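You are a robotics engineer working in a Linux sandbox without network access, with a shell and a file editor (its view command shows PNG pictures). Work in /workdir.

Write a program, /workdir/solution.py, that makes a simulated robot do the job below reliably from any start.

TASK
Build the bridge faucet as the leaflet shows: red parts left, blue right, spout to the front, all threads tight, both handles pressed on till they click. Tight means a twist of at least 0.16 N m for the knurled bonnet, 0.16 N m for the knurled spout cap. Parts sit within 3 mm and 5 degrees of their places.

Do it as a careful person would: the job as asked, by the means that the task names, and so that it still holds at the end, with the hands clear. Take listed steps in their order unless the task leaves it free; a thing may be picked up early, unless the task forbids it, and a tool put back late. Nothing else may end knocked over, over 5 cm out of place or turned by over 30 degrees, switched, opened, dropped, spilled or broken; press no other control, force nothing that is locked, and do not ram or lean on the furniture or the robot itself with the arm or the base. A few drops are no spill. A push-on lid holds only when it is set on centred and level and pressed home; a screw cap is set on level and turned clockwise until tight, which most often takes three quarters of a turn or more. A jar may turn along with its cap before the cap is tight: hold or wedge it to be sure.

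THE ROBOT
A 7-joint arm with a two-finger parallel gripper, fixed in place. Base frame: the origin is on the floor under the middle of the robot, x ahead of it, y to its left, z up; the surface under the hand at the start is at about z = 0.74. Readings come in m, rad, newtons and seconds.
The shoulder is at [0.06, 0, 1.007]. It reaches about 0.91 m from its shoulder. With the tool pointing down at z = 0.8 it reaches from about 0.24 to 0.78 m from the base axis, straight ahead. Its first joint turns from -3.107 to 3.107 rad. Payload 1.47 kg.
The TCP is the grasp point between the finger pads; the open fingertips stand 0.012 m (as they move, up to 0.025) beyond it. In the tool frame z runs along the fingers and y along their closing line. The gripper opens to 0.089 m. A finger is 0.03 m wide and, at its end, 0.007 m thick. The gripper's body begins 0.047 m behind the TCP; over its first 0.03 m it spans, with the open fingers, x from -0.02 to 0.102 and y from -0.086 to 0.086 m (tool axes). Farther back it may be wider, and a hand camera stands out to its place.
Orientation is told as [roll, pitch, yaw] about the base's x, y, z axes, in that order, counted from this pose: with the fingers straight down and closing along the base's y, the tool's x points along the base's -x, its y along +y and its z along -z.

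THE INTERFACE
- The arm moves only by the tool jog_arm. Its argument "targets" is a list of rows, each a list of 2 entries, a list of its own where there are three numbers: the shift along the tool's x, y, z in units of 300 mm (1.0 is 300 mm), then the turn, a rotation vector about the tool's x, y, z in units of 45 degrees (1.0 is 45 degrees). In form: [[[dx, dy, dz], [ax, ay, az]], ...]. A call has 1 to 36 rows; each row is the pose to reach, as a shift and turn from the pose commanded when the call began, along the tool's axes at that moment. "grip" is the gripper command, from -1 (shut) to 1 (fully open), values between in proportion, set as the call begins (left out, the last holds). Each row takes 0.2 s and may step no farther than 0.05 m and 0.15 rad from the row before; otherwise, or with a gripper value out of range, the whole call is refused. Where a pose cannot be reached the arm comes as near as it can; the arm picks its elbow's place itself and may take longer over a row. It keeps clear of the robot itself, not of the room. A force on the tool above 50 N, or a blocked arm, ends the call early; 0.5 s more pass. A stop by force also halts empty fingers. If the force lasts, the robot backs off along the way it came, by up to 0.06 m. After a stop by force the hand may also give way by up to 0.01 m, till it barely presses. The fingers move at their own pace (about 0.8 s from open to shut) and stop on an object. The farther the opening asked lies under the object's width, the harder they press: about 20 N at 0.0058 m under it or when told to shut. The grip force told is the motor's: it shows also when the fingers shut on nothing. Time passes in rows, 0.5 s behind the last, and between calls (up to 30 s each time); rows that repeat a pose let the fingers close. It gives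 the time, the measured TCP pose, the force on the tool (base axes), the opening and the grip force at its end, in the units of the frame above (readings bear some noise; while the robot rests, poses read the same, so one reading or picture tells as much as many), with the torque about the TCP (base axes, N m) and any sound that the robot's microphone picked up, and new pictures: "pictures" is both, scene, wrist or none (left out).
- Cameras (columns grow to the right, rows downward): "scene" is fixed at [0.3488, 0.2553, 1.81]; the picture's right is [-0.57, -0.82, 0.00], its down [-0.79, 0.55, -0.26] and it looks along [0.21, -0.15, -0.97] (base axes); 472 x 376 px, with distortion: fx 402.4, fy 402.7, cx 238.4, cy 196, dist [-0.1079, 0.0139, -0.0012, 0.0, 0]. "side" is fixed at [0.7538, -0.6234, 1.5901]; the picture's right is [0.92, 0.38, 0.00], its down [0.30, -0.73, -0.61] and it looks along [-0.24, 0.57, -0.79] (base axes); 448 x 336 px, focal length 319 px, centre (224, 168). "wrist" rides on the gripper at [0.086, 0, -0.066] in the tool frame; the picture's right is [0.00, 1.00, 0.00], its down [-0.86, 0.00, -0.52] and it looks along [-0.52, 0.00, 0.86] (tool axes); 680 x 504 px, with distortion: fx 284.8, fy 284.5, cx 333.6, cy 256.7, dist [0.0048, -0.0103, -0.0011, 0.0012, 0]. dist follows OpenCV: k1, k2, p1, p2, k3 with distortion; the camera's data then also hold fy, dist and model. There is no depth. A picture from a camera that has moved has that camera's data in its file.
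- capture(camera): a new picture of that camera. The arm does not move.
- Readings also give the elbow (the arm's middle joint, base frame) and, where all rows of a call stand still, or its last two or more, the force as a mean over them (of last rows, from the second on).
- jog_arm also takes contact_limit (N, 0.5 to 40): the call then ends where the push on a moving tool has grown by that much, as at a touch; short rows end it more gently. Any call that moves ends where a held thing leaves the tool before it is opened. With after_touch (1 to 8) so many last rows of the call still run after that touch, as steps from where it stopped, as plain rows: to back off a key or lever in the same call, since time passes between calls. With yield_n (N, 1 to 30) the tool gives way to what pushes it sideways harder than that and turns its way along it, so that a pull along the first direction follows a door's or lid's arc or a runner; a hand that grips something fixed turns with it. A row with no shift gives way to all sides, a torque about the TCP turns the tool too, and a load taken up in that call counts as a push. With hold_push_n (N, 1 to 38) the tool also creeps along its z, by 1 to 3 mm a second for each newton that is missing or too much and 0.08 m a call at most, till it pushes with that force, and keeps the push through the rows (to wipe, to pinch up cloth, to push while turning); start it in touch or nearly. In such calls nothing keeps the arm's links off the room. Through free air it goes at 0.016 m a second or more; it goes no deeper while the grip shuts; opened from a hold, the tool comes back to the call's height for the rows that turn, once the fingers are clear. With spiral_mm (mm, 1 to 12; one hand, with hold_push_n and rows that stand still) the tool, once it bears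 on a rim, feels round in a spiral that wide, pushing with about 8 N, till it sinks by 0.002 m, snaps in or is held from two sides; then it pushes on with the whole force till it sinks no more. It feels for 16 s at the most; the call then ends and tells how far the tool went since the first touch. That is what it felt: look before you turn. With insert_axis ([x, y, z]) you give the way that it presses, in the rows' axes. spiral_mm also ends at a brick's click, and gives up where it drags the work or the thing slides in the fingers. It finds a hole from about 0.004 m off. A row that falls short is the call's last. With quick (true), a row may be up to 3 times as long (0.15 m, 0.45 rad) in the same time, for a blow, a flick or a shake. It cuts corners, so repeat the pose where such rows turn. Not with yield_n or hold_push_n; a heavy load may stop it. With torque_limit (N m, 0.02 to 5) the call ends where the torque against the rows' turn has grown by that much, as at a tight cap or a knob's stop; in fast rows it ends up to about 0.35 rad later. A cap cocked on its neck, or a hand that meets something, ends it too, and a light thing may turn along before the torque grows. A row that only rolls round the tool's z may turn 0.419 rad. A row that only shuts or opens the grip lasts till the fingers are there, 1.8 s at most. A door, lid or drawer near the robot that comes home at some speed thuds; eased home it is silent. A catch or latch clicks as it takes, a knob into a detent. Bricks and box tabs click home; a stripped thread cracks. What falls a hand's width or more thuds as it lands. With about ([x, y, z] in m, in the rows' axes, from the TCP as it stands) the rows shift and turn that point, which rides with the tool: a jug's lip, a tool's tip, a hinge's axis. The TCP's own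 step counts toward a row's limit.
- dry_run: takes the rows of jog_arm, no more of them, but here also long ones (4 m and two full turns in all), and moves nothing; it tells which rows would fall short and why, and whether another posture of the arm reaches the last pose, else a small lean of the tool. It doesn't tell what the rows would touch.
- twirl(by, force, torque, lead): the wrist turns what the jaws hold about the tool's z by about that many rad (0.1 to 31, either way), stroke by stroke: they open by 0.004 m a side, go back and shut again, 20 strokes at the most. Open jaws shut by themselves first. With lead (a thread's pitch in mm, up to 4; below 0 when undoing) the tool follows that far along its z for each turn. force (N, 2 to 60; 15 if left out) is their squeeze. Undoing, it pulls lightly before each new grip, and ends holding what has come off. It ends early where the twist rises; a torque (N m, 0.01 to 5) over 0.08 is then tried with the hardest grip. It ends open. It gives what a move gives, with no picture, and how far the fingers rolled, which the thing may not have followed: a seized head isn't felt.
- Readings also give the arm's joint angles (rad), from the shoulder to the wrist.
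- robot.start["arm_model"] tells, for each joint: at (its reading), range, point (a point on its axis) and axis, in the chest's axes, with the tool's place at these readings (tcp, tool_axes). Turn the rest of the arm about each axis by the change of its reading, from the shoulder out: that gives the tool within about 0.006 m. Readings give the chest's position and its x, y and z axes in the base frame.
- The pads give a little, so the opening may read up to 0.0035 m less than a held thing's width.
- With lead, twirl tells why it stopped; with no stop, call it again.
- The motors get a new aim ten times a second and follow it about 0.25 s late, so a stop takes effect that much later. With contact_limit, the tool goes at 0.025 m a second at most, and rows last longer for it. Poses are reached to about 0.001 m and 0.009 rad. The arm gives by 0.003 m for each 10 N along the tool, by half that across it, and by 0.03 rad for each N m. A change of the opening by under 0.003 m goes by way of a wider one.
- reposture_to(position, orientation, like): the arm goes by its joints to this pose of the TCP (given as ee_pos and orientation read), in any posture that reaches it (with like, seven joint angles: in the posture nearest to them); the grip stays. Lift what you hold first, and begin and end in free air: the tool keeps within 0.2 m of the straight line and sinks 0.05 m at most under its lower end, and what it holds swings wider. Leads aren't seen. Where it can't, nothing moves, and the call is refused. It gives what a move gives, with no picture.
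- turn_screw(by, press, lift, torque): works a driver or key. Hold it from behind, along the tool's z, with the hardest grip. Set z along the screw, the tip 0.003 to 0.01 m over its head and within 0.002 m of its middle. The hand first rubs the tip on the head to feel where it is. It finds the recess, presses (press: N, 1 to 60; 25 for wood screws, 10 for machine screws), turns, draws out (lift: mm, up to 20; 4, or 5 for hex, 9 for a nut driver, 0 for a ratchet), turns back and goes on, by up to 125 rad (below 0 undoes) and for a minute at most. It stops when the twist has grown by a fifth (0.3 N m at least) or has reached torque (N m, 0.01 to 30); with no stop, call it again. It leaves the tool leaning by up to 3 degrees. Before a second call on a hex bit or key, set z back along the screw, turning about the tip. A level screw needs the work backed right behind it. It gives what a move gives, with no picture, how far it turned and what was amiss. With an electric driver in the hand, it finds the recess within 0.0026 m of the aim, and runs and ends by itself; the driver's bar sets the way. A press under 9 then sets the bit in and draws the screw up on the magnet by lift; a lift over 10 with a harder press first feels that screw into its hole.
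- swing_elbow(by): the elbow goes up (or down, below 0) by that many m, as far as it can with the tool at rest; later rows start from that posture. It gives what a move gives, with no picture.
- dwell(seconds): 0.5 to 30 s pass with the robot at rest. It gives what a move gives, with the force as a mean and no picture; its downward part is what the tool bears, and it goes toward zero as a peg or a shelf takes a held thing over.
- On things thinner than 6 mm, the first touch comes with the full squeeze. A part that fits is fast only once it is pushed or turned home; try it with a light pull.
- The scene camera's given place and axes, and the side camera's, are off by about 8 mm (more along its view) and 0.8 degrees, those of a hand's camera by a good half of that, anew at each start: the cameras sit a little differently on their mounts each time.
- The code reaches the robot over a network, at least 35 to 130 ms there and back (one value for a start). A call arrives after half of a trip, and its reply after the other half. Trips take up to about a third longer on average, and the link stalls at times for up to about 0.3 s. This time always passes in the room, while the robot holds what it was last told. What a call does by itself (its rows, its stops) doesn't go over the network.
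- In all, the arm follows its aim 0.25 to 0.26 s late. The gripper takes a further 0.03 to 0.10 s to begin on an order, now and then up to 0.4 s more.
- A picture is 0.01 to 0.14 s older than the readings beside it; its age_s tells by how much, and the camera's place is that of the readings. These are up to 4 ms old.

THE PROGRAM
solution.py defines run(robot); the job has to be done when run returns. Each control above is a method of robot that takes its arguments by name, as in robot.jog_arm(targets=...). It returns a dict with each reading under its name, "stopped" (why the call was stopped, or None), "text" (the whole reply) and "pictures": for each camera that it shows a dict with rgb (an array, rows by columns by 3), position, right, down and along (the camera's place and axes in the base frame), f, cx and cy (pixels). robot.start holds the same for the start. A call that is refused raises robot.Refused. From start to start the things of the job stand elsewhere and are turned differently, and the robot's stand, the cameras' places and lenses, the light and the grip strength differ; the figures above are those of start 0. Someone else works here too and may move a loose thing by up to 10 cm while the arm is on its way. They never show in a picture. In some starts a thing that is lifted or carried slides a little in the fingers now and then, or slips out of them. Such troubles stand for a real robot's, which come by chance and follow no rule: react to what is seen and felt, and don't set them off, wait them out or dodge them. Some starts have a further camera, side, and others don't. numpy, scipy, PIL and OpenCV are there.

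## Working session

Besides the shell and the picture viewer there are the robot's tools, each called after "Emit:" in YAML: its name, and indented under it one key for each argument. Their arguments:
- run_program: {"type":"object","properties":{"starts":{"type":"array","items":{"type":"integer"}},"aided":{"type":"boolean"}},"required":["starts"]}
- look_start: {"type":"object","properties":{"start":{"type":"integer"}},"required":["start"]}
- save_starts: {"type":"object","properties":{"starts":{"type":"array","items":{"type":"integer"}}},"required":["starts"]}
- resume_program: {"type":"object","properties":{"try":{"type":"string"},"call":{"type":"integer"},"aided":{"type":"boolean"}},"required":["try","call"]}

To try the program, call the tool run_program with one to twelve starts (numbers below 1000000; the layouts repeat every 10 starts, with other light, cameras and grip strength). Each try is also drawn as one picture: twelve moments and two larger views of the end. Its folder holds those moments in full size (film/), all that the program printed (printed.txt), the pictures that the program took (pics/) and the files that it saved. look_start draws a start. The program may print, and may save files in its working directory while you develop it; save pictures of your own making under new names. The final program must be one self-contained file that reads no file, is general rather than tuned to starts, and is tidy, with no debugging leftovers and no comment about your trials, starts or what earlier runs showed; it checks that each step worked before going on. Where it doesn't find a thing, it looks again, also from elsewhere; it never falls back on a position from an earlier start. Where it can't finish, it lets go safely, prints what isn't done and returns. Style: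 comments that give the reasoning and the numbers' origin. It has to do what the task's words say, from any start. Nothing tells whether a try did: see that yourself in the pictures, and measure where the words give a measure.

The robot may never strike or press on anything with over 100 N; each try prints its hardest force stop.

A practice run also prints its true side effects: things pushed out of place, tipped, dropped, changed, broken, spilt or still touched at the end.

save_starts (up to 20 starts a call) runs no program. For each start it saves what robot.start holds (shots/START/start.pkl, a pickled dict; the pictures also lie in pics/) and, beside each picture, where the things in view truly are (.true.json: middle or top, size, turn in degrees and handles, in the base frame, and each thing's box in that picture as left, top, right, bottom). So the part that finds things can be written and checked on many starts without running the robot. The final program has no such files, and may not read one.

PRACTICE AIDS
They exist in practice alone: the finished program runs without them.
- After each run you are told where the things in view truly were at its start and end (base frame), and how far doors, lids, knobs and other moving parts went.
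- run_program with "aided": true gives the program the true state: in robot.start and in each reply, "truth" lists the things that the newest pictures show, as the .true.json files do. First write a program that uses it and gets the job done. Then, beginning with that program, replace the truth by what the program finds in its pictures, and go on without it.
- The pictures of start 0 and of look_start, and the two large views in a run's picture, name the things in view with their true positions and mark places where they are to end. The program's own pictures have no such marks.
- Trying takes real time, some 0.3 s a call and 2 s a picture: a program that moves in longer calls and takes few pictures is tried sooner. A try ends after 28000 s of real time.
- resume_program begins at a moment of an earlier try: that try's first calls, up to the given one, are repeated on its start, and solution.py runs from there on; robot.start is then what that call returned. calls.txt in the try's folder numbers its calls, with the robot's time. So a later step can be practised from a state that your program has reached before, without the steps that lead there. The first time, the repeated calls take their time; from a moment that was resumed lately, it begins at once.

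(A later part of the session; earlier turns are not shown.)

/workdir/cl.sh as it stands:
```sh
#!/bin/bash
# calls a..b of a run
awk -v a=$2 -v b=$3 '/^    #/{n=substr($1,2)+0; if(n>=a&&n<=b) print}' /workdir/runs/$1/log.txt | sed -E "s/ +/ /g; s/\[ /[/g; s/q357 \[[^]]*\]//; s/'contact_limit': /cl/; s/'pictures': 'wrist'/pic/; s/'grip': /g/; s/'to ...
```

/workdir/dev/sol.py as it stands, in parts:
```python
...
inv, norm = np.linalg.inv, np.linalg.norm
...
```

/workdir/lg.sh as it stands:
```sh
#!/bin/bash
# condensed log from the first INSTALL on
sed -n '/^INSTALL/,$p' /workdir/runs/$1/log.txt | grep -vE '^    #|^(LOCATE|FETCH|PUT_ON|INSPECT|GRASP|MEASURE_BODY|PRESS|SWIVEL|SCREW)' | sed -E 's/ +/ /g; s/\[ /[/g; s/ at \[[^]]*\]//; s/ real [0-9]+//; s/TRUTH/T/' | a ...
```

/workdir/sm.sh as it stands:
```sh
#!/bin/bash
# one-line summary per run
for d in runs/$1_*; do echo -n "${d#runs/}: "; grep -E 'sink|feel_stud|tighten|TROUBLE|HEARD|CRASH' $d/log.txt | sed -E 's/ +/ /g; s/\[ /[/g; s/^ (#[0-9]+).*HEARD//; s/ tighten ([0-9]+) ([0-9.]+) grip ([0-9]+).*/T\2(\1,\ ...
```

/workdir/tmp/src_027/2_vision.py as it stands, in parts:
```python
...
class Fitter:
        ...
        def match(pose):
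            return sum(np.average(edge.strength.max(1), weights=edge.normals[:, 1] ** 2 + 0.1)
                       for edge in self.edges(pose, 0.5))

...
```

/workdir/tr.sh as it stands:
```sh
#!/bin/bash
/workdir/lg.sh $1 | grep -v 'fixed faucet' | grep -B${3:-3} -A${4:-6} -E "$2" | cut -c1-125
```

Emit:
run_program:
  starts: [70,71,72,73,74,75,76,77,78,79]
  aided: true

```text
start 70: the program ran to its end; ended at 1661 s after 920 calls; force stops 0; side effects: none; picture: runs/028_start70/film.png
truly, at the start (base frame, m): faucet body on its granite slab middle [0.67, 0.083, 0.829], turned 126.0 degrees; red cartridge middle [0.728, -0.282, 0.791], turned -109.0 degrees; blue cartridge middle [0.722, 0.309, 0.791], turned -99.0 degrees; porcelain collar middle [0.524, 0.306, 0.761], turned -34.0 degrees; swan neck spout middle [0.536, -0.272, 0.815], turned -19.0 degrees; knurled bonnet middle [0.478, 0.11, 0.757], turned 77.0 degrees; hot handle middle [0.667, 0.366, 0.769], turned 70.0 degrees; knurled bonnet middle [0.493, -0.116, 0.757], turned -78.0 degrees; cold handle middle [0.636, -0.386, 0.769], turned -114.0 degrees; knurled spout cap middle [0.423, 0.423, 0.752], turned 73.0 degrees
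truly, at the end (base frame, m): faucet body on its granite slab middle [0.67, 0.083, 0.829], turned 126.0 degrees; red cartridge middle [0.711, -0.011, 0.874], turned -76.0 degrees; blue cartridge middle [0.593, 0.15, 0.874], turned -114.0 degrees; porcelain collar middle [0.652, 0.069, 0.859], turned -63.0 degrees; swan neck spout middle [0.706, 0.11, 0.928], turned 127.0 degrees; knurled bonnet middle [0.711, -0.011, 0.864], turned 51.0 degrees; hot handle middle [0.711, -0.011, 0.908], turned 36.0 degrees; knurled bonnet middle [0.593, 0.151, 0.864], turned 4.0 degrees; cold handle middle [0.593, 0.151, 0.908], turned -54.0 degrees; knurled spout cap middle [0.652, 0.07, 0.925], turned -43.0 degrees
red handle: it keeps catching on the way to its seat
The faucet is built.

start 71: the program ran to its end; ended at 1344 s after 739 calls; force stops 0; side effects: none; picture: runs/028_start71/film.png
truly, at the start (base frame, m): faucet body on its granite slab middle [0.483, -0.075, 0.829], turned -3.0 degrees; red cartridge middle [0.707, -0.281, 0.791], turned -99.0 degrees; blue cartridge middle [0.725, 0.229, 0.791], turned -87.0 degrees; porcelain collar middle [0.636, 0.291, 0.761], turned -26.0 degrees; swan neck spout middle [0.516, -0.303, 0.815], turned -9.0 degrees; knurled bonnet middle [0.546, 0.422, 0.763], turned 129.0 degrees; hot handle middle [0.662, 0.17, 0.769], turned -100.0 degrees; knurled bonnet middle [0.657, -0.289, 0.771], turned -78.0 degrees; cold handle middle [0.61, -0.382, 0.769], turned -99.0 degrees; knurled spout cap middle [0.516, 0.124, 0.758], turned -88.0 degrees; spout board middle [0.589, -0.323, 0.764], turned -99.0 degrees
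truly, at the end (base frame, m): faucet body on its granite slab middle [0.483, -0.075, 0.829], turned -3.0 degrees; red cartridge middle [0.384, -0.048, 0.874], turned -78.0 degrees; blue cartridge middle [0.584, -0.058, 0.874], turned -109.0 degrees; porcelain collar middle [0.484, -0.053, 0.859], turned -72.0 degrees; swan neck spout middle [0.481, -0.12, 0.928], turned -3.0 degrees; knurled bonnet middle [0.584, -0.058, 0.864], turned 55.0 degrees; hot handle middle [0.385, -0.048, 0.908], turned -93.0 degrees; knurled bonnet middle [0.385, -0.048, 0.864], turned -63.0 degrees; cold handle middle [0.584, -0.058, 0.908], turned -93.0 degrees; knurled spout cap middle [0.484, -0.053, 0.925], turned 145.0 degrees
The faucet is built.

start 72: the program ran to its end; ended at 1482 s after 823 calls; force stops 0; side effects: none; picture: runs/028_start72/film.png
truly, at the start (base frame, m): faucet body on its granite slab middle [0.493, -0.136, 0.829], turned 154.0 degrees; red cartridge middle [0.679, -0.377, 0.791], turned -101.0 degrees; blue cartridge middle [0.702, 0.176, 0.791], turned -101.0 degrees; porcelain collar middle [0.692, -0.062, 0.747], turned -66.0 degrees; swan neck spout middle [0.487, -0.393, 0.815], turned -11.0 degrees; knurled bonnet middle [0.567, 0.182, 0.771], turned -68.0 degrees; hot handle middle [0.767, 0.031, 0.755], turned -134.0 degrees; knurled bonnet middle [0.787, -0.162, 0.757], turned -178.0 degrees; cold handle middle [0.594, -0.467, 0.769], turned -18.0 degrees; knurled spout cap middle [0.645, 0.056, 0.758], turned 134.0 degrees; collar board middle [0.606, 0.257, 0.753], turned -101.0 degrees
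truly, at the end (base frame, m): faucet body on its granite slab middle [0.493, -0.136, 0.829], turned 153.0 degrees; red cartridge middle [0.572, -0.2, 0.874], turned -99.0 degrees; blue cartridge middle [0.393, -0.111, 0.874], turned -129.0 degrees; porcelain collar middle [0.482, -0.156, 0.859], turned -57.0 degrees; swan neck spout middle [0.513, -0.096, 0.928], turned 154.0 degrees; knurled bonnet middle [0.572, -0.2, 0.864], turned -90.0 degrees; hot handle middle [0.572, -0.2, 0.908], turned 63.0 degrees; knurled bonnet middle [0.393, -0.111, 0.864], turned -14.0 degrees; cold handle middle [0.393, -0.111, 0.908], turned -27.0 degrees; knurled spout cap middle [0.483, -0.156, 0.925], turned 159.0 degrees
collar: it is no longer there
The faucet is built.

start 73: the program ran to its end; ended at 1435 s after 826 calls; force stops 0; side effects: none; picture: runs/028_start73/film.png
truly, at the start (base frame, m): faucet body on its granite slab middle [0.613, 0.001, 0.829], turned -84.0 degrees; red cartridge middle [0.74, -0.296, 0.791], turned -105.0 degrees; blue cartridge middle [0.673, 0.28, 0.791], turned -97.0 degrees; porcelain collar middle [0.465, 0.045, 0.747], turned 38.0 degrees; swan neck spout middle [0.548, -0.299, 0.815], turned -15.0 degrees; knurled bonnet middle [0.512, 0.455, 0.771], turned 159.0 degrees; hot handle middle [0.66, 0.414, 0.769], turned 2.0 degrees; knurled bonnet middle [0.485, -0.31, 0.771], turned -150.0 degrees; cold handle middle [0.658, -0.362, 0.769], turned 126.0 degrees; knurled spout cap middle [0.739, 0.168, 0.758], turned -54.0 degrees
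truly, at the end (base frame, m): faucet body on its granite slab middle [0.612, 0.001, 0.829], turned -84.0 degrees; red cartridge middle [0.623, 0.103, 0.874], turned -75.0 degrees; blue cartridge middle [0.645, -0.096, 0.874], turned -130.0 degrees; porcelain collar middle [0.634, 0.004, 0.859], turned 40.0 degrees; swan neck spout middle [0.567, -0.004, 0.928], turned -84.0 degrees; knurled bonnet middle [0.645, -0.096, 0.864], turned 115.0 degrees; hot handle middle [0.623, 0.103, 0.908], turned 6.0 degrees; knurled bonnet middle [0.623, 0.103, 0.864], turned 39.0 degrees; cold handle middle [0.645, -0.096, 0.908], turned -174.0 degrees; knurled spout cap middle [0.634, 0.003, 0.925], turned -129.0 degrees
spout cap: it is no longer there
The faucet is built.

start 74: the program ran to its end; ended at 1551 s after 855 calls; force stops 0; side effects: none; picture: runs/028_start74/film.png
truly, at the start (base frame, m): faucet body on its granite slab middle [0.632, -0.165, 0.829], turned -88.0 degrees; red cartridge middle [0.744, -0.42, 0.791], turned -96.0 degrees; blue cartridge middle [0.73, 0.065, 0.791], turned -90.0 degrees; porcelain collar middle [0.473, -0.049, 0.747], turned 153.0 degrees; swan neck spout middle [0.554, -0.454, 0.815], turned -6.0 degrees; knurled bonnet middle [0.522, -0.212, 0.757], turned 103.0 degrees; hot handle middle [0.754, 0.157, 0.769], turned 102.0 degrees; knurled bonnet middle [0.737, -0.221, 0.757], turned 58.0 degrees; cold handle middle [0.637, -0.522, 0.769], turned 175.0 degrees; knurled spout cap middle [0.643, 0.266, 0.758], turned 87.0 degrees
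truly, at the end (base frame, m): faucet body on its granite slab middle [0.632, -0.165, 0.829], turned -88.0 degrees; red cartridge middle [0.65, -0.064, 0.874], turned -78.0 degrees; blue cartridge middle [0.657, -0.265, 0.874], turned -124.0 degrees; porcelain collar middle [0.654, -0.165, 0.859], turned 176.0 degrees; swan neck spout middle [0.587, -0.168, 0.928], turned -87.0 degrees; knurled bonnet middle [0.657, -0.264, 0.864], turned 109.0 degrees; hot handle middle [0.651, -0.065, 0.908], turned 92.0 degrees; knurled bonnet middle [0.651, -0.065, 0.864], turned 7.0 degrees; cold handle middle [0.657, -0.264, 0.908], turned -178.0 degrees; knurled spout cap middle [0.654, -0.165, 0.925], turned 1.0 degrees
collar: the fingers missed it
The faucet is built.

start 75: the program ran to its end; ended at 1504 s after 825 calls; force stops 0; side effects: none; picture: runs/028_start75/film.png
truly, at the start (base frame, m): faucet body on its granite slab middle [0.64, -0.085, 0.829], turned -177.0 degrees; red cartridge middle [0.705, -0.246, 0.791], turned -94.0 degrees; blue cartridge middle [0.707, 0.301, 0.791], turned -97.0 degrees; porcelain collar middle [0.534, 0.066, 0.747], turned -16.0 degrees; swan neck spout middle [0.517, -0.287, 0.815], turned -4.0 degrees; knurled bonnet middle [0.72, 0.159, 0.759], turned 165.0 degrees; hot handle middle [0.649, 0.099, 0.755], turned -158.0 degrees; knurled bonnet middle [0.573, -0.206, 0.771], turned 79.0 degrees; cold handle middle [0.618, -0.356, 0.769], turned -94.0 degrees; knurled spout cap middle [0.736, 0.11, 0.758], turned -53.0 degrees; spout board middle [0.592, -0.299, 0.764], turned -94.0 degrees; leaflet middle [0.907, -0.012, 0.873], turned -88.0 degrees
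truly, at the end (base frame, m): faucet body on its granite slab middle [0.64, -0.085, 0.829], turned -177.0 degrees; red cartridge middle [0.741, -0.101, 0.874], turned -83.0 degrees; blue cartridge middle [0.541, -0.113, 0.874], turned -134.0 degrees; porcelain collar middle [0.642, -0.107, 0.859], turned -35.0 degrees; swan neck spout middle [0.638, -0.04, 0.928], turned -177.0 degrees; knurled bonnet middle [0.741, -0.101, 0.864], turned 50.0 degrees; hot handle middle [0.741, -0.101, 0.908], turned -86.0 degrees; knurled bonnet middle [0.541, -0.113, 0.864], turned 102.0 degrees; cold handle middle [0.541, -0.113, 0.908], turned -86.0 degrees; knurled spout cap middle [0.641, -0.107, 0.925], turned -125.0 degrees
The faucet is built.

start 76: the program ran to its end; ended at 1524 s after 850 calls; force stops 0; side effects: none; picture: runs/028_start76/film.png
truly, at the start (base frame, m): faucet body on its granite slab middle [0.48, -0.012, 0.829], turned -105.0 degrees; red cartridge middle [0.739, -0.254, 0.791], turned -87.0 degrees; blue cartridge middle [0.712, 0.265, 0.791], turned -94.0 degrees; porcelain collar middle [0.698, 0.186, 0.747], turned 26.0 degrees; swan neck spout middle [0.557, -0.317, 0.815], turned 3.0 degrees; knurled bonnet middle [0.545, 0.438, 0.771], turned -129.0 degrees; hot handle middle [0.71, 0.387, 0.769], turned -66.0 degrees; knurled bonnet middle [0.67, -0.047, 0.757], turned -152.0 degrees; cold handle middle [0.657, -0.359, 0.769], turned 79.0 degrees; knurled spout cap middle [0.497, 0.247, 0.772], turned -118.0 degrees; spout board middle [0.632, -0.32, 0.764], turned -87.0 degrees
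truly, at the end (base frame, m): faucet body on its granite slab middle [0.48, -0.012, 0.829], turned -105.0 degrees; red cartridge middle [0.526, 0.079, 0.874], turned -55.0 degrees; porcelain collar middle [0.502, -0.018, 0.859], turned -49.0 degrees; swan neck spout middle [0.437, -0.001, 0.928], turned -105.0 degrees; knurled bonnet middle [0.527, 0.079, 0.864], turned -137.0 degrees; hot handle middle [0.527, 0.079, 0.908], turned -105.0 degrees; knurled bonnet middle [0.476, -0.114, 0.864], turned -5.0 degrees; cold handle middle [0.476, -0.114, 0.908], turned 75.0 degrees; knurled spout cap middle [0.502, -0.018, 0.925], turned -136.0 degrees
left bonnet: it slipped in the fingers or out of them
right bonnet: it is no longer there
The faucet is built.

start 77: the program ran to its end; ended at 1475 s after 799 calls; force stops 0; side effects: none; picture: runs/028_start77/film.png
truly, at the start (base frame, m): faucet body on its granite slab middle [0.583, 0.007, 0.829], turned -124.0 degrees; red cartridge middle [0.698, -0.24, 0.791], turned -92.0 degrees; blue cartridge middle [0.721, 0.268, 0.791], turned -86.0 degrees; porcelain collar middle [0.527, 0.431, 0.761], turned -36.0 degrees; swan neck spout middle [0.511, -0.286, 0.815], turned -2.0 degrees; knurled bonnet middle [0.71, 0.402, 0.771], turned -29.0 degrees; hot handle middle [0.633, 0.377, 0.769], turned -86.0 degrees; knurled bonnet middle [0.66, -0.188, 0.771], turned 91.0 degrees; cold handle middle [0.628, -0.323, 0.769], turned 170.0 degrees; knurled spout cap middle [0.802, 0.272, 0.758], turned 78.0 degrees; leaflet middle [0.864, -0.04, 0.873], turned -91.0 degrees; spout board middle [0.586, -0.296, 0.764], turned -92.0 degrees; collar board middle [0.607, 0.319, 0.753],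 turned -86.0 degrees
truly, at the end (base frame, m): faucet body on its granite slab middle [0.583, 0.007, 0.829], turned -124.0 degrees; red cartridge middle [0.658, 0.078, 0.874], turned -60.0 degrees; blue cartridge middle [0.545, -0.088, 0.874], turned -110.0 degrees; porcelain collar middle [0.602, -0.005, 0.859], turned -82.0 degrees; swan neck spout middle [0.546, 0.032, 0.928], turned -123.0 degrees; knurled bonnet middle [0.546, -0.088, 0.864], turned -57.0 degrees; hot handle middle [0.658, 0.078, 0.908], turned -124.0 degrees; knurled bonnet middle [0.658, 0.078, 0.864], turned 128.0 degrees; cold handle middle [0.546, -0.088, 0.908], turned -124.0 degrees; knurled spout cap middle [0.602, -0.005, 0.925], turned 63.0 degrees
The faucet is built.

start 78: the program ran to its end; ended at 1508 s after 870 calls; force stops 0; side effects: none; picture: runs/028_start78/film.png
truly, at the start (base frame, m): faucet body on its granite slab middle [0.482, 0.045, 0.829], turned -8.0 degrees; red cartridge middle [0.681, -0.263, 0.791], turned -89.0 degrees; blue cartridge middle [0.717, 0.267, 0.791], turned -86.0 degrees; porcelain collar middle [0.817, 0.311, 0.747], turned -52.0 degrees; swan neck spout middle [0.497, -0.32, 0.815], turned 1.0 degrees; knurled bonnet middle [0.457, 0.313, 0.771], turned 34.0 degrees; hot handle middle [0.709, 0.331, 0.769], turned -133.0 degrees; knurled bonnet middle [0.538, -0.081, 0.757], turned -96.0 degrees; cold handle middle [0.604, -0.38, 0.769], turned -89.0 degrees; knurled spout cap middle [0.496, 0.474, 0.752], turned 74.0 degrees
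truly, at the end (base frame, m): faucet body on its granite slab middle [0.482, 0.045, 0.829], turned -8.0 degrees; red cartridge middle [0.386, 0.081, 0.874], turned -59.0 degrees; blue cartridge middle [0.584, 0.054, 0.874], turned -101.0 degrees; porcelain collar middle [0.484, 0.068, 0.859], turned -22.0 degrees; swan neck spout middle [0.475, -0.024, 0.915], turned -7.0 degrees; knurled bonnet middle [0.584, 0.053, 0.864], turned 15.0 degrees; hot handle middle [0.709, 0.331, 0.769], turned -133.0 degrees; knurled bonnet middle [0.386, 0.081, 0.864], turned -70.0 degrees; cold handle middle [0.604, -0.38, 0.769], turned -89.0 degrees; knurled spout cap middle [0.496, 0.474, 0.752], turned 74.0 degrees
spout: it is not to be seen
spout: it is not to be seen
spout: it is not to be seen
spout: it is not to be seen
spout: it is not to be seen
spout: it is not to be seen
spout: it is not to be seen
spout: it is not to be seen
Not done: spout, spout cap, red handle, blue handle, last look at the spout.

start 79: the program ran to its end; ended at 1387 s after 756 calls; force stops 0; side effects: none; picture: runs/028_start79/film.png
truly, at the start (base frame, m): faucet body on its granite slab middle [0.523, -0.133, 0.829], turned 158.0 degrees; red cartridge middle [0.695, -0.34, 0.791], turned -95.0 degrees; blue cartridge middle [0.709, 0.223, 0.791], turned -79.0 degrees; porcelain collar middle [0.496, 0.064, 0.747], turned -85.0 degrees; swan neck spout middle [0.506, -0.375, 0.815], turned -5.0 degrees; knurled bonnet middle [0.716, 0.078, 0.757], turned -87.0 degrees; hot handle middle [0.723, 0.297, 0.769], turned -95.0 degrees; knurled bonnet middle [0.599, -0.283, 0.771], turned 178.0 degrees; cold handle middle [0.607, -0.41, 0.769], turned -17.0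 degrees; knurled spout cap middle [0.589, 0.053, 0.758], turned -130.0 degrees; spout board middle [0.58, -0.39, 0.764], turned -95.0 degrees
truly, at the end (base frame, m): faucet body on its granite slab middle [0.523, -0.133, 0.829], turned 158.0 degrees; red cartridge middle [0.608, -0.19, 0.874], turned -88.0 degrees; blue cartridge middle [0.422, -0.117, 0.874], turned -120.0 degrees; porcelain collar middle [0.515, -0.154, 0.859], turned -114.0 degrees; swan neck spout middle [0.54, -0.091, 0.928], turned 159.0 degrees; knurled bonnet middle [0.422, -0.117, 0.864], turned -107.0 degrees; hot handle middle [0.608, -0.19, 0.908], turned 158.0 degrees; knurled bonnet middle [0.608, -0.19, 0.864], turned -166.0 degrees; cold handle middle [0.422, -0.117, 0.908], turned -22.0 degrees; knurled spout cap middle [0.515, -0.153, 0.925], turned -72.0 degrees
The faucet is built.
```

```bash
cd /workdir; ./sm.sh 028 | cut -c1-260; ./tr.sh 028_start78 "INSTALL.*spout" 0 16 | head -24; grep -n "^INSPECT\|^PUT_ON" runs/028_start78/log.txt | sed -n 12,18p
```

```text
028_start70: T0.24(9,27N)|T0.25(9,25N)| sink #437-547 foot [0.6 -1.4 125.2] push [0.2 -0.7 5.2]|T0.25(6,28N)|!it keeps catching on t| snap| snap
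028_start71: T0.23(7,27N)|T0.23(8,24N)| sink #381-485 foot [0.5 -1.4 125.5] push [0.3 -1. 2.9]|T0.23(7,27N)| snap| snap
028_start72: T0.23(7,26N)|T0.24(8,27N)|TROUBLE it is no longer there| sink #481-593 foot [-0.5 -2. 125.3] push [-1. -0.1 5.7]|T0.24(5,28N)| snap| snap
028_start73: T0.23(4,23N)|T0.23(8,24N)| sink #409-519 foot [0.2 -1.1 125.3] push [-0. -0.4 5.5]|TROUBLE it is no longer there|T0.21(20,23N)|T0.24(7,23N)| snap| snap
028_start74: T0.25(10,27N)|T0.23(9,25N)|TROUBLE the fingers missed it| sink #475-587 foot [-0.6 -1.3 125.1] push [-0.2 -0. 3.1]|T0.24(10,28N)| snap| snap
028_start75: T0.23(8,20N)|T0.23(7,21N)| sink #462-568 foot [-0.2 -1.3 124.5] push [0.8 -0.3 5.8]|T0.24(5,24N)| snap| snap
028_start76: !it slipped in the fing|T0.24(22,23N)|TROUBLE it is no longer there|T0.24(10,27N)| sink #475-589 foot [0.2 -2.2 124.4] push [0.1 0. 3.2]|T0.23(6,27N)| snap| snap
028_start77: T0.24(10,27N)|T0.24(10,27N)| sink #442-544 foot [-0.7 -0.8 125.8] push [-0.1 -0.9 2.2]|T0.24(7,27N)| snap| snap
028_start78: T0.24(9,20N)|T0.23(5,20N)| sink #402-482 foot [0.8 -4.7 143.1] push [-0. 0.3 2.3]| feel_stud 31 False h 169.7 moved [-0. 0. 0.] [0. 0. 0.]| sink #515-629 foot [0.9 -27.2 121.6] push [-0.8 -2.4 2.1]|TROUBLE it is not to be seen|TROUBLE it is not to
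028_start79: T0.24(9,20N)|T0.26(11,20N)| sink #388-498 foot [0.5 -2. 124.8] push [-0.2 0.4 5.4]|T0.19(6,22N)|T0.25(10,22N)| snap| snap
INSTALL #381 spout
 loose spout v[70, 71, 72] 1.10 tilt 2.2 T d[-0.9 0.1 -1.4] tilt 2 dyaw 0.2
 pick hold 0/16 slant 0 grip [-0. -65. 91.] tooltilt 2 then None
1; held v74 0.00 tilt 1.7 T d[-0.8 0.5 -1. ] tilt 2 dyaw -0.1 moved [0.7 -0.1 -0.5] 0.5
 held v75 0.00 tilt 0.3 T d[-1.1 0.4 -1.7] tilt 1 dyaw 0.2 moved [0.1 -0.1 0. ] 0.1 seat [-0.7 -0.8 204.8] spin 0.3
 sink #402-482 aside [-0. -0.4] foot [0.8 -4.7 143.1] push [-0. 0.3 2.3]
 feel_stud 31 False h 169.7 moved [-0. 0. 0.] [0. 0. 0.]
 held v76 0.00 tilt 3.9 T d[-1. 0.2 -0.9] tilt 6 dyaw -0.1 moved [5.6 -0.4 -5.1] 4.3 seat [-0.8 -9.5 175.8] spin 0.0
 sink #515-629 aside [-0. -0.4] foot [0.9 -27.2 121.6] push [-0.8 -2.4 2.1]
 fixed spout v[77, 78, 79] -0.80 tilt 1.9 T d[-3.8 23.7 22.7] tilt 40 dyaw -8.9 seat [7.9 -4.1 136.8] spin -7.8
 fixed spout v[77, 78, 79] 0.36 tilt 23.0 T d[-6.4 4.6 12.2] tilt 40 dyaw -4.0 seat [4.4 -4.3 156.1] spin -1.8
TROUBLE it is not to be seen
RECOVER #639
INSTALL #652 spout
SURVEY #652
 loose spout v[84, 85, 86, 87, 88, 89] 0.09 tilt 67.7 T d[-53.4 -25.4 -88.7] tilt 40 dyaw -38.0
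 fixed spout v[90, 91, 92] -0.76 tilt 1.0 T d[-2.1 15.9 20.8] tilt 40 dyaw -8.8 seat [7.4 -11.4 134.6] spin -7.6
 fixed spout v[90, 91, 92] 0.45 tilt 28.1 T d[-1.7 -1. 7.4] tilt 40 dyaw 1.5 seat [-0.9 -6.2 159.6] spin 3.1
TROUBLE it is not to be seen
RECOVER #673
INSTALL #685 spout
SURVEY #685
 loose spout v[97, 98, 99, 100, 101, 102] 0.04 tilt 63.4 T d[6.3 -103. -96.7] tilt 40 dyaw 116.5
 fixed spout v[103, 104, 105] -0.77 tilt 1.5 T d[-1. 15.7 18.2] tilt 40 dyaw -8.7 seat [9.7 -12.8 130.6] spin -7.6
489:INSPECT #374 real 914 collar
522:PUT_ON #397 real 954
876:INSPECT #631 real 1302 spout
923:INSPECT #666 real 1365 spout
968:INSPECT #699 real 1426 spout
1012:INSPECT #731 real 1487 spout
1056:INSPECT #763 real 1552 spout
```

View /workdir/runs/028_start78/film.png

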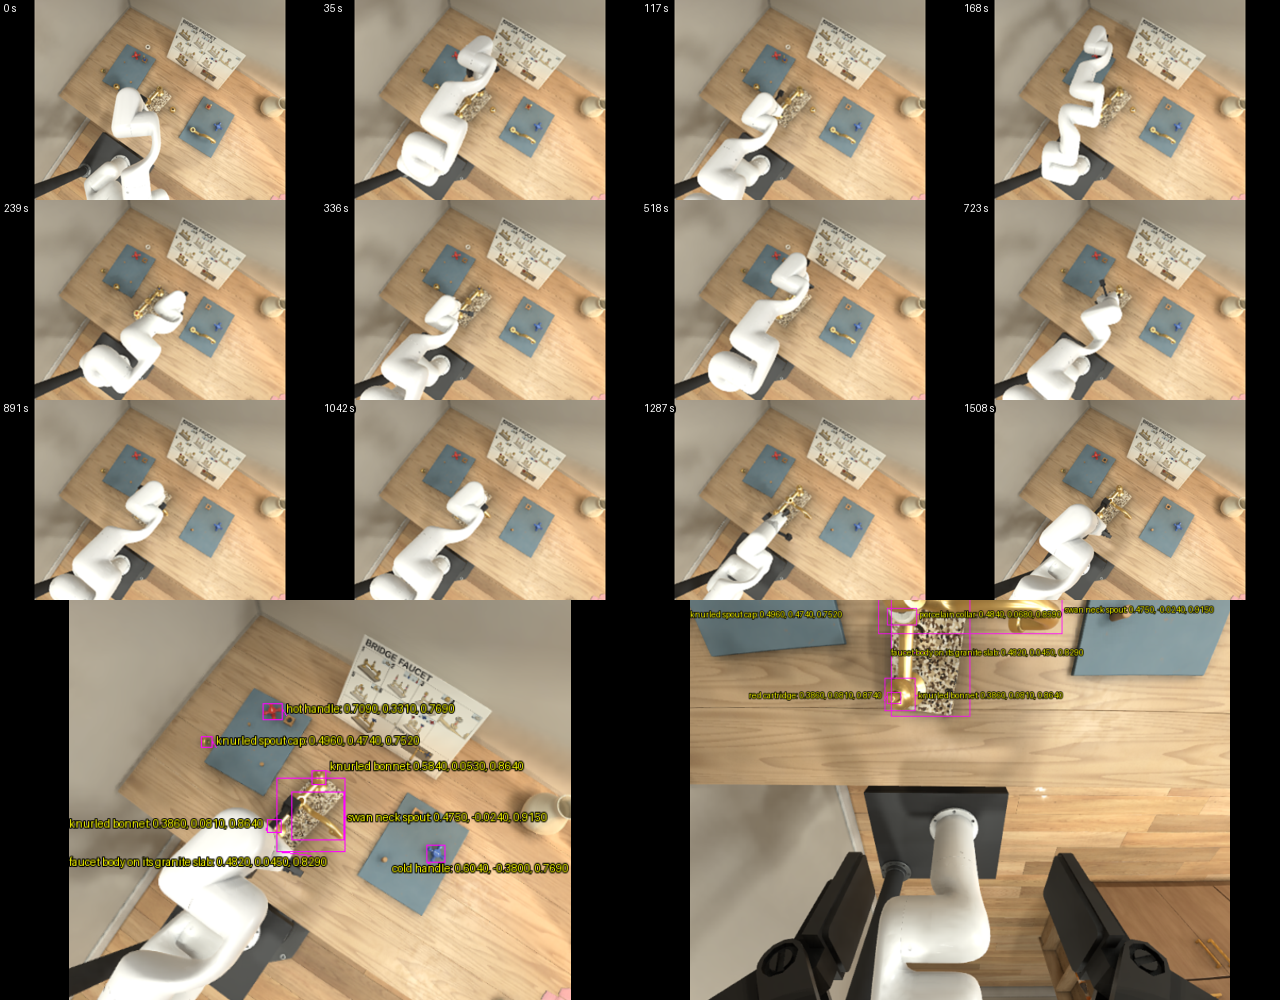

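```bash
cd /workdir && cat w.sh; grep ' W ' runs/028_start78/log.txt | sed -E 's/ +/ /g; s/\[ /[/g; s/ W//' | paste -sd'|' | fold -w 4000; ./cl.sh 028_start78 395 403
```

```text
#!/bin/bash
grep ' W ' /workdir/runs/$1/log.txt | sed -E 's/ +/ /g; s/\[ /[/g; s/ W//; s/\] \[/ | /; s/[][]//g' | awk -v a=$2 -v b=$3 '{n=substr($1,2)+0; if(n>=a&&n<=b) print}' | paste - - -
 #402 [-0.4 1.2 183.7] [-0. 0.1 -2.9]| #404 [0.1 0. 183.5] [0.1 0.2 -2.8]| #406 [0.3 -0. 181.6] [0.1 0.3 -3. ]| #408 [1. -0.8 180.8] [-0. 0. -3.]| #410 [0.8 -0.6 179.2] [0. -0.1 -3.1]| #412 [0.8 -0.7 177.2] [0. -0.3 -3.1]| #414 [-0.7 -0.5 176.4] [0.3 -0.1 -2.8]| #416 [-0.4 -0.4 175.5] [-0.1 0.1 -3. ]| #418 [-0.4 -0.4 174.4] [-0. -0.2 -3. ]| #420 [0.1 -1.1 173.6] [0.3 0.4 -3. ]| #422 [-0.2 -0.5 172.5] [-0.1 0.1 -2.9]| #424 [-0.4 -0.4 170.6] [0. 0. -2.9]| #426 [-0.3 -0.6 169.7] [-0.2 -0.1 -2.8]| #428 [-0.3 -0.5 167.7] [-0.1 0.1 -2.9]| #430 [-0.3 -0.5 166.8] [-0.1 -0.1 -3.1]| #432 [-0.2 -0.5 165.9] [-0.1 0.2 -3. ]| #434 [0.3 -0.9 164.6] [-0.2 -0.4 -2.8]| #436 [0.5 -1.1 164.5] [-0.5 -2.8 -0.1]| #438 [0.3 -1.4 164.2] [0.1 -1.5 -0.8]| #440 [0.2 -1.8 163.7] [0.1 -1.9 -0.8]| #442 [0.2 -1.7 163.9] [0. -0.3 -2.8]| #444 [0.1 -2.9 162.1] [0.1 -0.2 -3. ]| #446 [0.1 -3. 160.3] [0.1 -0.1 -2.9]| #448 [0.3 -3. 159.2] [0.1 0.1 -2.9]| #450 [0.1 -2.9 158.4] [0.2 0.2 -2.8]| #452 [0.8 -2.5 157.2] [-0.4 -0.9 -3.1]| #454 [-0. -3.1 156.3] [0. -0.1 -3.1]| #456 [-0.2 -2.3 154.8] [-0.1 -0.4 -2.8]| #458 [0.5 -2.1 153.5] [0.1 -0.3 -2.9]| #460 [0.3 -2.5 152.6] [0.1 0.1 -2.9]| #462 [-0.4 -3.1 151.5] [0.2 0. -2.8]| #464 [0.6 -3.8 150.1] [-0.1 0.1 -3. ]| #466 [0.7 -3.8 149.1] [-0. 0.2 -3. ]| #468 [1. -3.7 147.1] [-1. -1.5 -2.7]| #470 [0.9 -3.6 146. ] [-0.6 -0.7 -2.8]| #472 [0.6 -3.9 145.4] [-0.2 -0.2 -3.1]| #474 [0.8 -4.5 143.7] [-0.4 0.4 -2.6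]| #476 [0.8 -4.7 143.3] [-0.6 -0.9 1.7]| #478 [0.8 -4.6 143.2] [0.1 0.1 0.2]| #480 [0.8 -4.6 143.2] [-0.1 -0. -0.6]| #482 [0.8 -4.7 143.1] [-0.1 0.4 -0.6]| #486 [0.7 -5.8 169.8] [-0.2 -0. -3. ]| #488 [0.7 -5.8 169.8] [0. 0.1 -3. ]| #490 [-0.1 -6.8 170.2] [0.2 -0.1 -3. ]| #492 [0.8 -7.5 170.2] [0.1 -0.2 -2.9]| #494 [-0.2 -8. 170.1] [-0.1 -0.2 -2.8]| #496 [0.7 -8.7 170.3] [-0. -0.2 -3. ]| #498 [0. -9.4 170.4] [-0.1 -0.2 -2.7]| #500 [0. -9.4 170.4] [0.1 0.1 -3.2]| #502 [0.4 -10.1 170.4] [-0.2 -0.1 -3.2]| #504 [0.6 -11.4 170.5] [-0.4 -0.1 -3. ]| #506 [1.3 -12.3 170.6] [-0. 0.1 -3.1]| #508 [0.1 -13.1 170.5] [-0.1 -0. -3. ]| #510 [0.2 -14.4 170.7] [0.1 -0.1 -3.1]| #512 [0.2 -14.4 170.7] [0.3 0.1 -2.9]| #514 [-0.4 -15.1 170.7] [-0. -0. -3.]| #517 [1.6 -0.6 174.9] [0.2 -0.1 -3. ]| #519 [0.3 -0.6 173.8] [0.1 -0. -3.1]| #521 [0.3 -0.3 172.9] [0.1 0.1 -3. ]| #523 [0.3 -0.5 171.1] [-0.1 -0.1 -2.8]| #525 [0.4 -0.6 170.3] [0.2 0. -3.4]| #527 [-0.4 0.1 168.9] [0. 0.2 -2.9]| #529 [0.4 -0.5 168.2] [-0.1 -0.3 -2.7]| #531 [0. -0.7 166.6] [0.1 -0. -3. ]| #533 [0. -0.7 165.7] [0.2 -0.1 -2.9]| #535 [0.1 -1.1 164.3] [0.1 -1.5 -1.3]| #537 [0.1 -1.1 164.3] [0.2 -1.6 -1.1]| #539 [0.4 -1.2 164.3] [0.1 -0.2 -2.8]| #541 [0.7 -2.7 162.8] [0.6 -2.4 -0.5]| #543 [0.4 -2.3 163.2] [-0.1 -0.2 -2.8]| #545 [0.5 -4.2 161.8] [0.2 -1.1 -2. ]| #547 [0.4 -4. 161.9] [-0.2 -0.4 -2.6]| #549 [0.6 -4.6 161.4] [0.3 -1.6 -1.5]| #551 [0.6 -4.6 161.4] [0.3 -1.8 -1.2]| #553 [1.1 -5.5 160.4] [-0.2 -0.9 -2.4]| #555 [1.2 -5.9 160. ] [0. -1.5 -1.1]| #557 [1. -6.3 159.6] [-0. -1.7 -1.2]| #559 [1.5 -7.4 158.3] [-0.2 -2.9 -0.4]| #561 [1.3 -7.8 157.8] [-0. -1.9 -1. ]| #563 [1.3 -8.7 156.7] [-0.2 -2.7 -0.7]| #565 [1.4 -9.3 156.2] [0.3 -0.4 -2.7]| #567 [1.4 -9.9 155.4] [0.3 -1.7 -1.8]| #569 [1.3 -10.9 154.3] [-0.1 -2.8 -0.4]| #571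 [1.6 -11. 153.9] [0. -0.1 -2.8]| #573 [0.7 -12.3 153.1] [0. -0. -2.7]| #575 [1. -12.5 152.8] [0.2 -2.6 -0.4]| #577 [1. -12.6 152.2] [0.5 -1.9 -1.4]| #579 [1.3 -14.1 150.3] [-0.2 -2.6 -0.4]| #581 [1.3 -13.9 150.4] [-0.2 -0.3 -2.8]| #583 [1.6 -14.5 149.4] [0. -1.4 -1.5]| #585 [1. -15.9 147.8] [0.5 -1.8 -1.8]| #587 [1.8 -16.7 146.4] [-0.5 -1.9 -2. ]| #589 [1.3 -17.2 145.3] [1. -2.3 -1. ]| #591 [1.4 -17.9 143.9] [0.2 -2.4 -1. ]| #593 [1.5 -18.7 143. ] [0. -0.3 -2.8]| #595 [1.1 -19.8 141. ] [-0.2 -1.1 -2.5]| #597 [1. -20. 140.6] [0. -1.4 -1.4]| #599 [1.2 -20.4 139.3] [-0.7 -2.4 -1.4]| #601 [0.9 -21.2 138.4] [0.1 0.1 -2.5]| #603 [1.4 -21.7 137.2] [-0.7 -2.3 -1.5]| #605 [1.3 -22.7 135.7] [0.4 -1.1 -1.9]| #607 [1.5 -23.4 134. ] [0.1 -1.2 -2.5]| #609 [1.5 -23.5 133
.6] [0.1 -1.2 -1.6]| #611 [2. -24.3 131.6] [-0.5 -0.7 -2.4]| #613 [2. -24.4 131.4] [0.8 -2.8 -1.4]| #615 [1.7 -25.2 129.8] [0.4 -2.4 -1.4]| #617 [1.7 -25.4 128.4] [0.3 -1.1 -1.5]| #619 [2.3 -26.1 127.3] [-0.1 -0.2 -3.1]| #621 [1.2 -27. 125.7] [-1.2 -1.7 -2.6]| #623 [1.2 -26.9 125.5] [-0.4 -2.3 -2.1]| #625 [0.6 -26.4 123.9] [0. 1.9 -2.7]| #627 [0.4 -26.8 122.5] [0.1 -0.4 -1.6]| #629 [0.9 -27.2 121.6] [-0.8 -2.3 -0.8]
 #395 790.2 jog_1 [495.6 -320.5 103.3] F [0.0 0.0 -0.3] [-0.01 -0.02 -0.02] w 0.0339 0.0  
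 #396 791.4 jog_1 {g-1.0} [495.9 -320.6 103. ] F [-0.65 1.2 -0.22] [0.01 0.06 0.06] w 0.0179 20.6  
 #397 795.4 jog_17 {cl12} [496. -319.8 181.5] F [0.0 -0.6 -2.4] [0.01 -0.02 0.03] w 0.0179 20.8  
 #398 796.1 jog_1 {pic} [496.1 -319.9 181.5] F [0.04 0.34 -3.29] [0.01 0.04 0.0] w 0.0179 20.6  
 #399 801.4 jog_18 [473.8 2.2 295.1] F [0.2 0.9 -2.2] [0.0 -0.05 0.01] w 0.0179 20.9  
 #400 802.1 jog_1 {pic} [473.9 1.8 294.9] F [0.2 -0.1 -2.5] [0.0 0.02 -0.03] w 0.0179 21.7  
 #401 804.8 jog_5 {cl8} [474.4 4. 273.5] F [0.9 0.5 -3.3] [0.04 0.02 0.03] w 0.0179 21.1  
 #402 808.3 dwel0 {'seconds': 3} [474.4 3.9 273.8] F [-0.04 0.06 -2.92] [0.04 0.01 0.04] w 0.0179 20.9  
 #402 W [-0.4 1.2 183.7] [-0. 0.1 -2.9]
 #403 809.1 jog_1 [474.9 3. 274.1] F [-0.5 -0.1 -2.6] [0.02 -0.02 0.0] w 0.0179 21.0  
```

```bash
cd /workdir && cat > tmp/sk.py <<'E'
import re,glob,sys,numpy as np
np.set_printoptions(suppress=True,linewidth=200,precision=1)
for R in sys.argv[1:]:
  for d in sorted(glob.glob(f'/workdir/runs/{R}_*')):
    W=[];w0=None;hold='';g=0
    for l in open(d+'/log.txt'):
        if 'pick hold' in l: hold=l.split()[2][0]+'/'+l.split()[4];w0=None;W=[]
        m=re.match(r'    #(\d+) W \[(.*)\] \[(.*)\]',l)
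        if m:
            r=[float(x) for x in (m[2]+' '+m[3]).split()]
            if w0 is None: w0=np.array(r[3:])
            else: W.append([int(m[1])]+r)
        m=re.search(r' w \S+ (\S+) q357',l)
        if m: g=float(m[1])
        if l.startswith('  sink'):
            a=int(re.search(r'#(\d+)',l)[1]);A=np.array([w[1:] for w in W if w[0]>a]);A[:,3:]-=w0
            e=A[(A[:,2]>160)&(A[:,5]>.6)];ins=A[(A[:,2]<158)&(A[:,2]>131)]
            lat=ins[np.linalg.norm(ins[:,3:5],axis=1)>.6]
            print(d[-11:],hold,f'{g:.0f}N entry',len(e),e[0] if len(e) else '','| in',ins[:,:2].mean(0) if len(ins) else '',len(lat),lat[:,3:5].mean(0) if len(lat) else '','maxz',ins[:,5].max().round(1) if len(ins) else '','end',A[-1,2]);W=[]
E
python3 tmp/sk.py 024 025 026 027 028 | sed -E 's/ +/ /g; s/\[ /[/g; s/_start/_/'
```

```text
024_23 0/0 28N entry 0 | in [-0.1 -0.5] 4 [0.2 0.7] maxz 0.4 end 125.7
024_24 0/0 28N entry 0 | in [-0.2 -0.5] 0 maxz 0.2 end 124.8
024_26 0/0 28N entry 0 | in [0.3 -0.4] 2 [-0.8 0.2] maxz 0.2 end 127.5
024_28 0/0 28N entry 0 | in [-0.4 -1.4] 1 [-0.2 0.7] maxz 0.2 end 125.4
024_31 0/0 29N entry 0 | in [0.1 -0.5] 1 [-0.7 0. ] maxz 0.2 end 124.8
024_32 0/0 24N entry 1 [0.2 0.2 166.7 -0.3 0.2 0.6] | in [-0. -0.4] 2 [0.4 -0.7] maxz 0.1 end 125.3
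025_33 0/0 28N entry 0 | in [0.2 -0.4] 1 [-0.6 0.2] maxz 0.1 end 125.4
025_34 0/0 24N entry 0 | in [0.5 -0.4] 3 [0.1 0.4] maxz 0.2 end 125.2
025_35 0/0 28N entry 1 [0.5 -0.1 166.1 -0.6 0.1 0.6] | in [-0.4 -0.2] 4 [-0.2 -0.8] maxz 0.5 end 125.0
025_36 0/0 24N entry 0 | in [0.4 -0.9] 3 [-0.6 -0.4] maxz 0.3 end 125.6
025_37 0/0 26N entry 0 | in [-0.3 -0.2] 0 maxz 0.3 end 124.5
025_38 0/0 28N entry 0 | in [0. 0.1] 5 [0.3 -0.4] maxz 0.2 end 128.2
025_39 0/0 26N entry 1 [0.3 0.3 166.3 -0.8 -2. 2.5] | in [-0.1 -0.5] 1 [0.4 -1.1] maxz 0.4 end 126.5
025_40 0/0 21N entry 0 | in [-0.8 -1.1] 2 [-0.2 -1. ] maxz 0.4 end 125.2
025_41 0/0 28N entry 0 | in [-0.5 -0.5] 2 [0.3 -0.7] maxz 0.4 end 124.9
025_42 0/0 28N entry 0 | in [-0.7 -0.1] 2 [-0.2 -1.2] maxz 0.3 end 126.0
025_45 0/0 21N entry 0 | in [0.2 -0.7] 9 [0.3 -0.3] maxz 2.2 end 129.2
025_45 0/0 21N entry 0 | in [0.1 -0.6] 3 [-0.8 -0.3] maxz 0.8 end 125.3
025_47 0/0 21N entry 4 [-0.6 0.3 166.5 -0. -0.6 0.9] | in [0.1 -2.5] 6 [0.3 -0.5] maxz 6.2 end 142.4
025_47 0/0 22N entry 0 | in [-0. -0.3] 1 [-0.4 1. ] maxz 0.3 end 128.9
026_50 0/0 28N entry 0 | in [0.2 -0.1] 2 [0.8 -1.1] maxz 0.4 end 124.5
026_51 0/0 26N entry 0 | in [0.1 -0.4] 0 maxz 0.3 end 125.4
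026_52 1/50 20N entry 0 | in [0.1 0.4] 5 [-0.2 -0.7] maxz 0.8 end 126.1
026_53 0/0 28N entry 0 | in [-0.7 -1.4] 2 [-0.2 -0.1] maxz 1.8 end 129.0
026_54 0/0 28N entry 0 | in [-0.5 -0.3] 1 [0.8 0.1] maxz 0.2 end 125.8
026_56 0/0 28N entry 0 | in [-0.5 -0.2] 0 maxz 0.3 end 124.4
026_57 1/70 24N entry 4 [-0.7 -0.5 166.9 -0.5 0.5 1.3] | in 0 maxz end 166.7
026_57 1/70 24N entry 0 | in [0.3 0.1] 6 [-0.5 -0.5] maxz 0.2 end 126.6
026_59 0/0 28N entry 0 | in [0.3 0.1] 3 [-0.7 -0. ] maxz 0.1 end 124.0
027_60 1/80 21N entry 4 [-0.7 -0.3 166.5 -0.1 0.4 0.8] | in 0 maxz end 165.7
027_60 1/80 22N entry 0 | in [-0. -0.3] 2 [-0.1 0.8] maxz 0.3 end 126.3
027_61 1/30 28N entry 0 | in [-0.2 0.6] 0 maxz 0.1 end 126.7
027_62 1/50 22N entry 0 | in [0.7 -0. ] 0 maxz 0.2 end 125.9
027_63 1/40 22N entry 4 [0. 0.3 165.8 0.9 1.1 1.1] | in [0.7 0.8] 3 [0.4 -0.3] maxz 0.3 end 125.8
027_64 1/40 28N entry 0 | in [-0.5 0.1] 6 [0.4 0.1] maxz 0.4 end 127.0
027_65 0/0 28N entry 0 | in [0.2 -0.5] 3 [-0.8 0.3] maxz 0.3 end 128.2
027_66 1/60 25N entry 0 | in [-0.3 0.7] 6 [-0.4 0.1] maxz 0.6 end 125.8
028_70 0/0 28N entry 0 | in [0.4 -0.7] 5 [-0.2 0.1] maxz 0.2 end 125.2
028_71 0/0 28N entry 0 | in [-0.1 -0.5] 0 maxz 0.1 end 125.5
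028_72 0/0 28N entry 0 | in [0.2 -0.3] 4 [-0.6 -1.1] maxz 0.4 end 125.3
028_73 0/0 23N entry 0 | in [-0. -0.4] 0 maxz 0.3 end 125.3
028_74 0/0 28N entry 0 | in [-0.9 0.3] 4 [0.6 -0.5] maxz 0.7 end 125.1
028_75 0/0 24N entry 0 | in [-0.2 -0.4] 2 [1.3 -0.7] maxz 0.3 end 124.5
028_76 0/0 28N entry 1 [-0.4 -0.2 164.8 0.8 -0.5 1.2] | in [-0. -0.4] 0 maxz 0.3 end 124.4
028_77 0/0 28N entry 0 | in [-0.1 -0.2] 2 [-0.2 0.1] maxz 0.2 end 125.8
028_78 0/0 21N entry 3 [0.5 -1.1 164.5 -0.5 -2.9 2.8] | in [0.5 -3.6] 4 [-0.7 -1.1] maxz 4.6 end 143.1
028_78 0/0 20N entry 6 [0.1 -1.1 164.3 0.1 -1.6 1.6] | in [1.3 -16.5] 21 [0. -2.] maxz 2.5 end 121.6
028_79 0/0 23N entry 2 [0.6 -1.1 164.3 0.4 -2.5 3.2] | in [0.8 -2.1] 1 [0.1 -0.6] maxz 0.2 end 124.8
```

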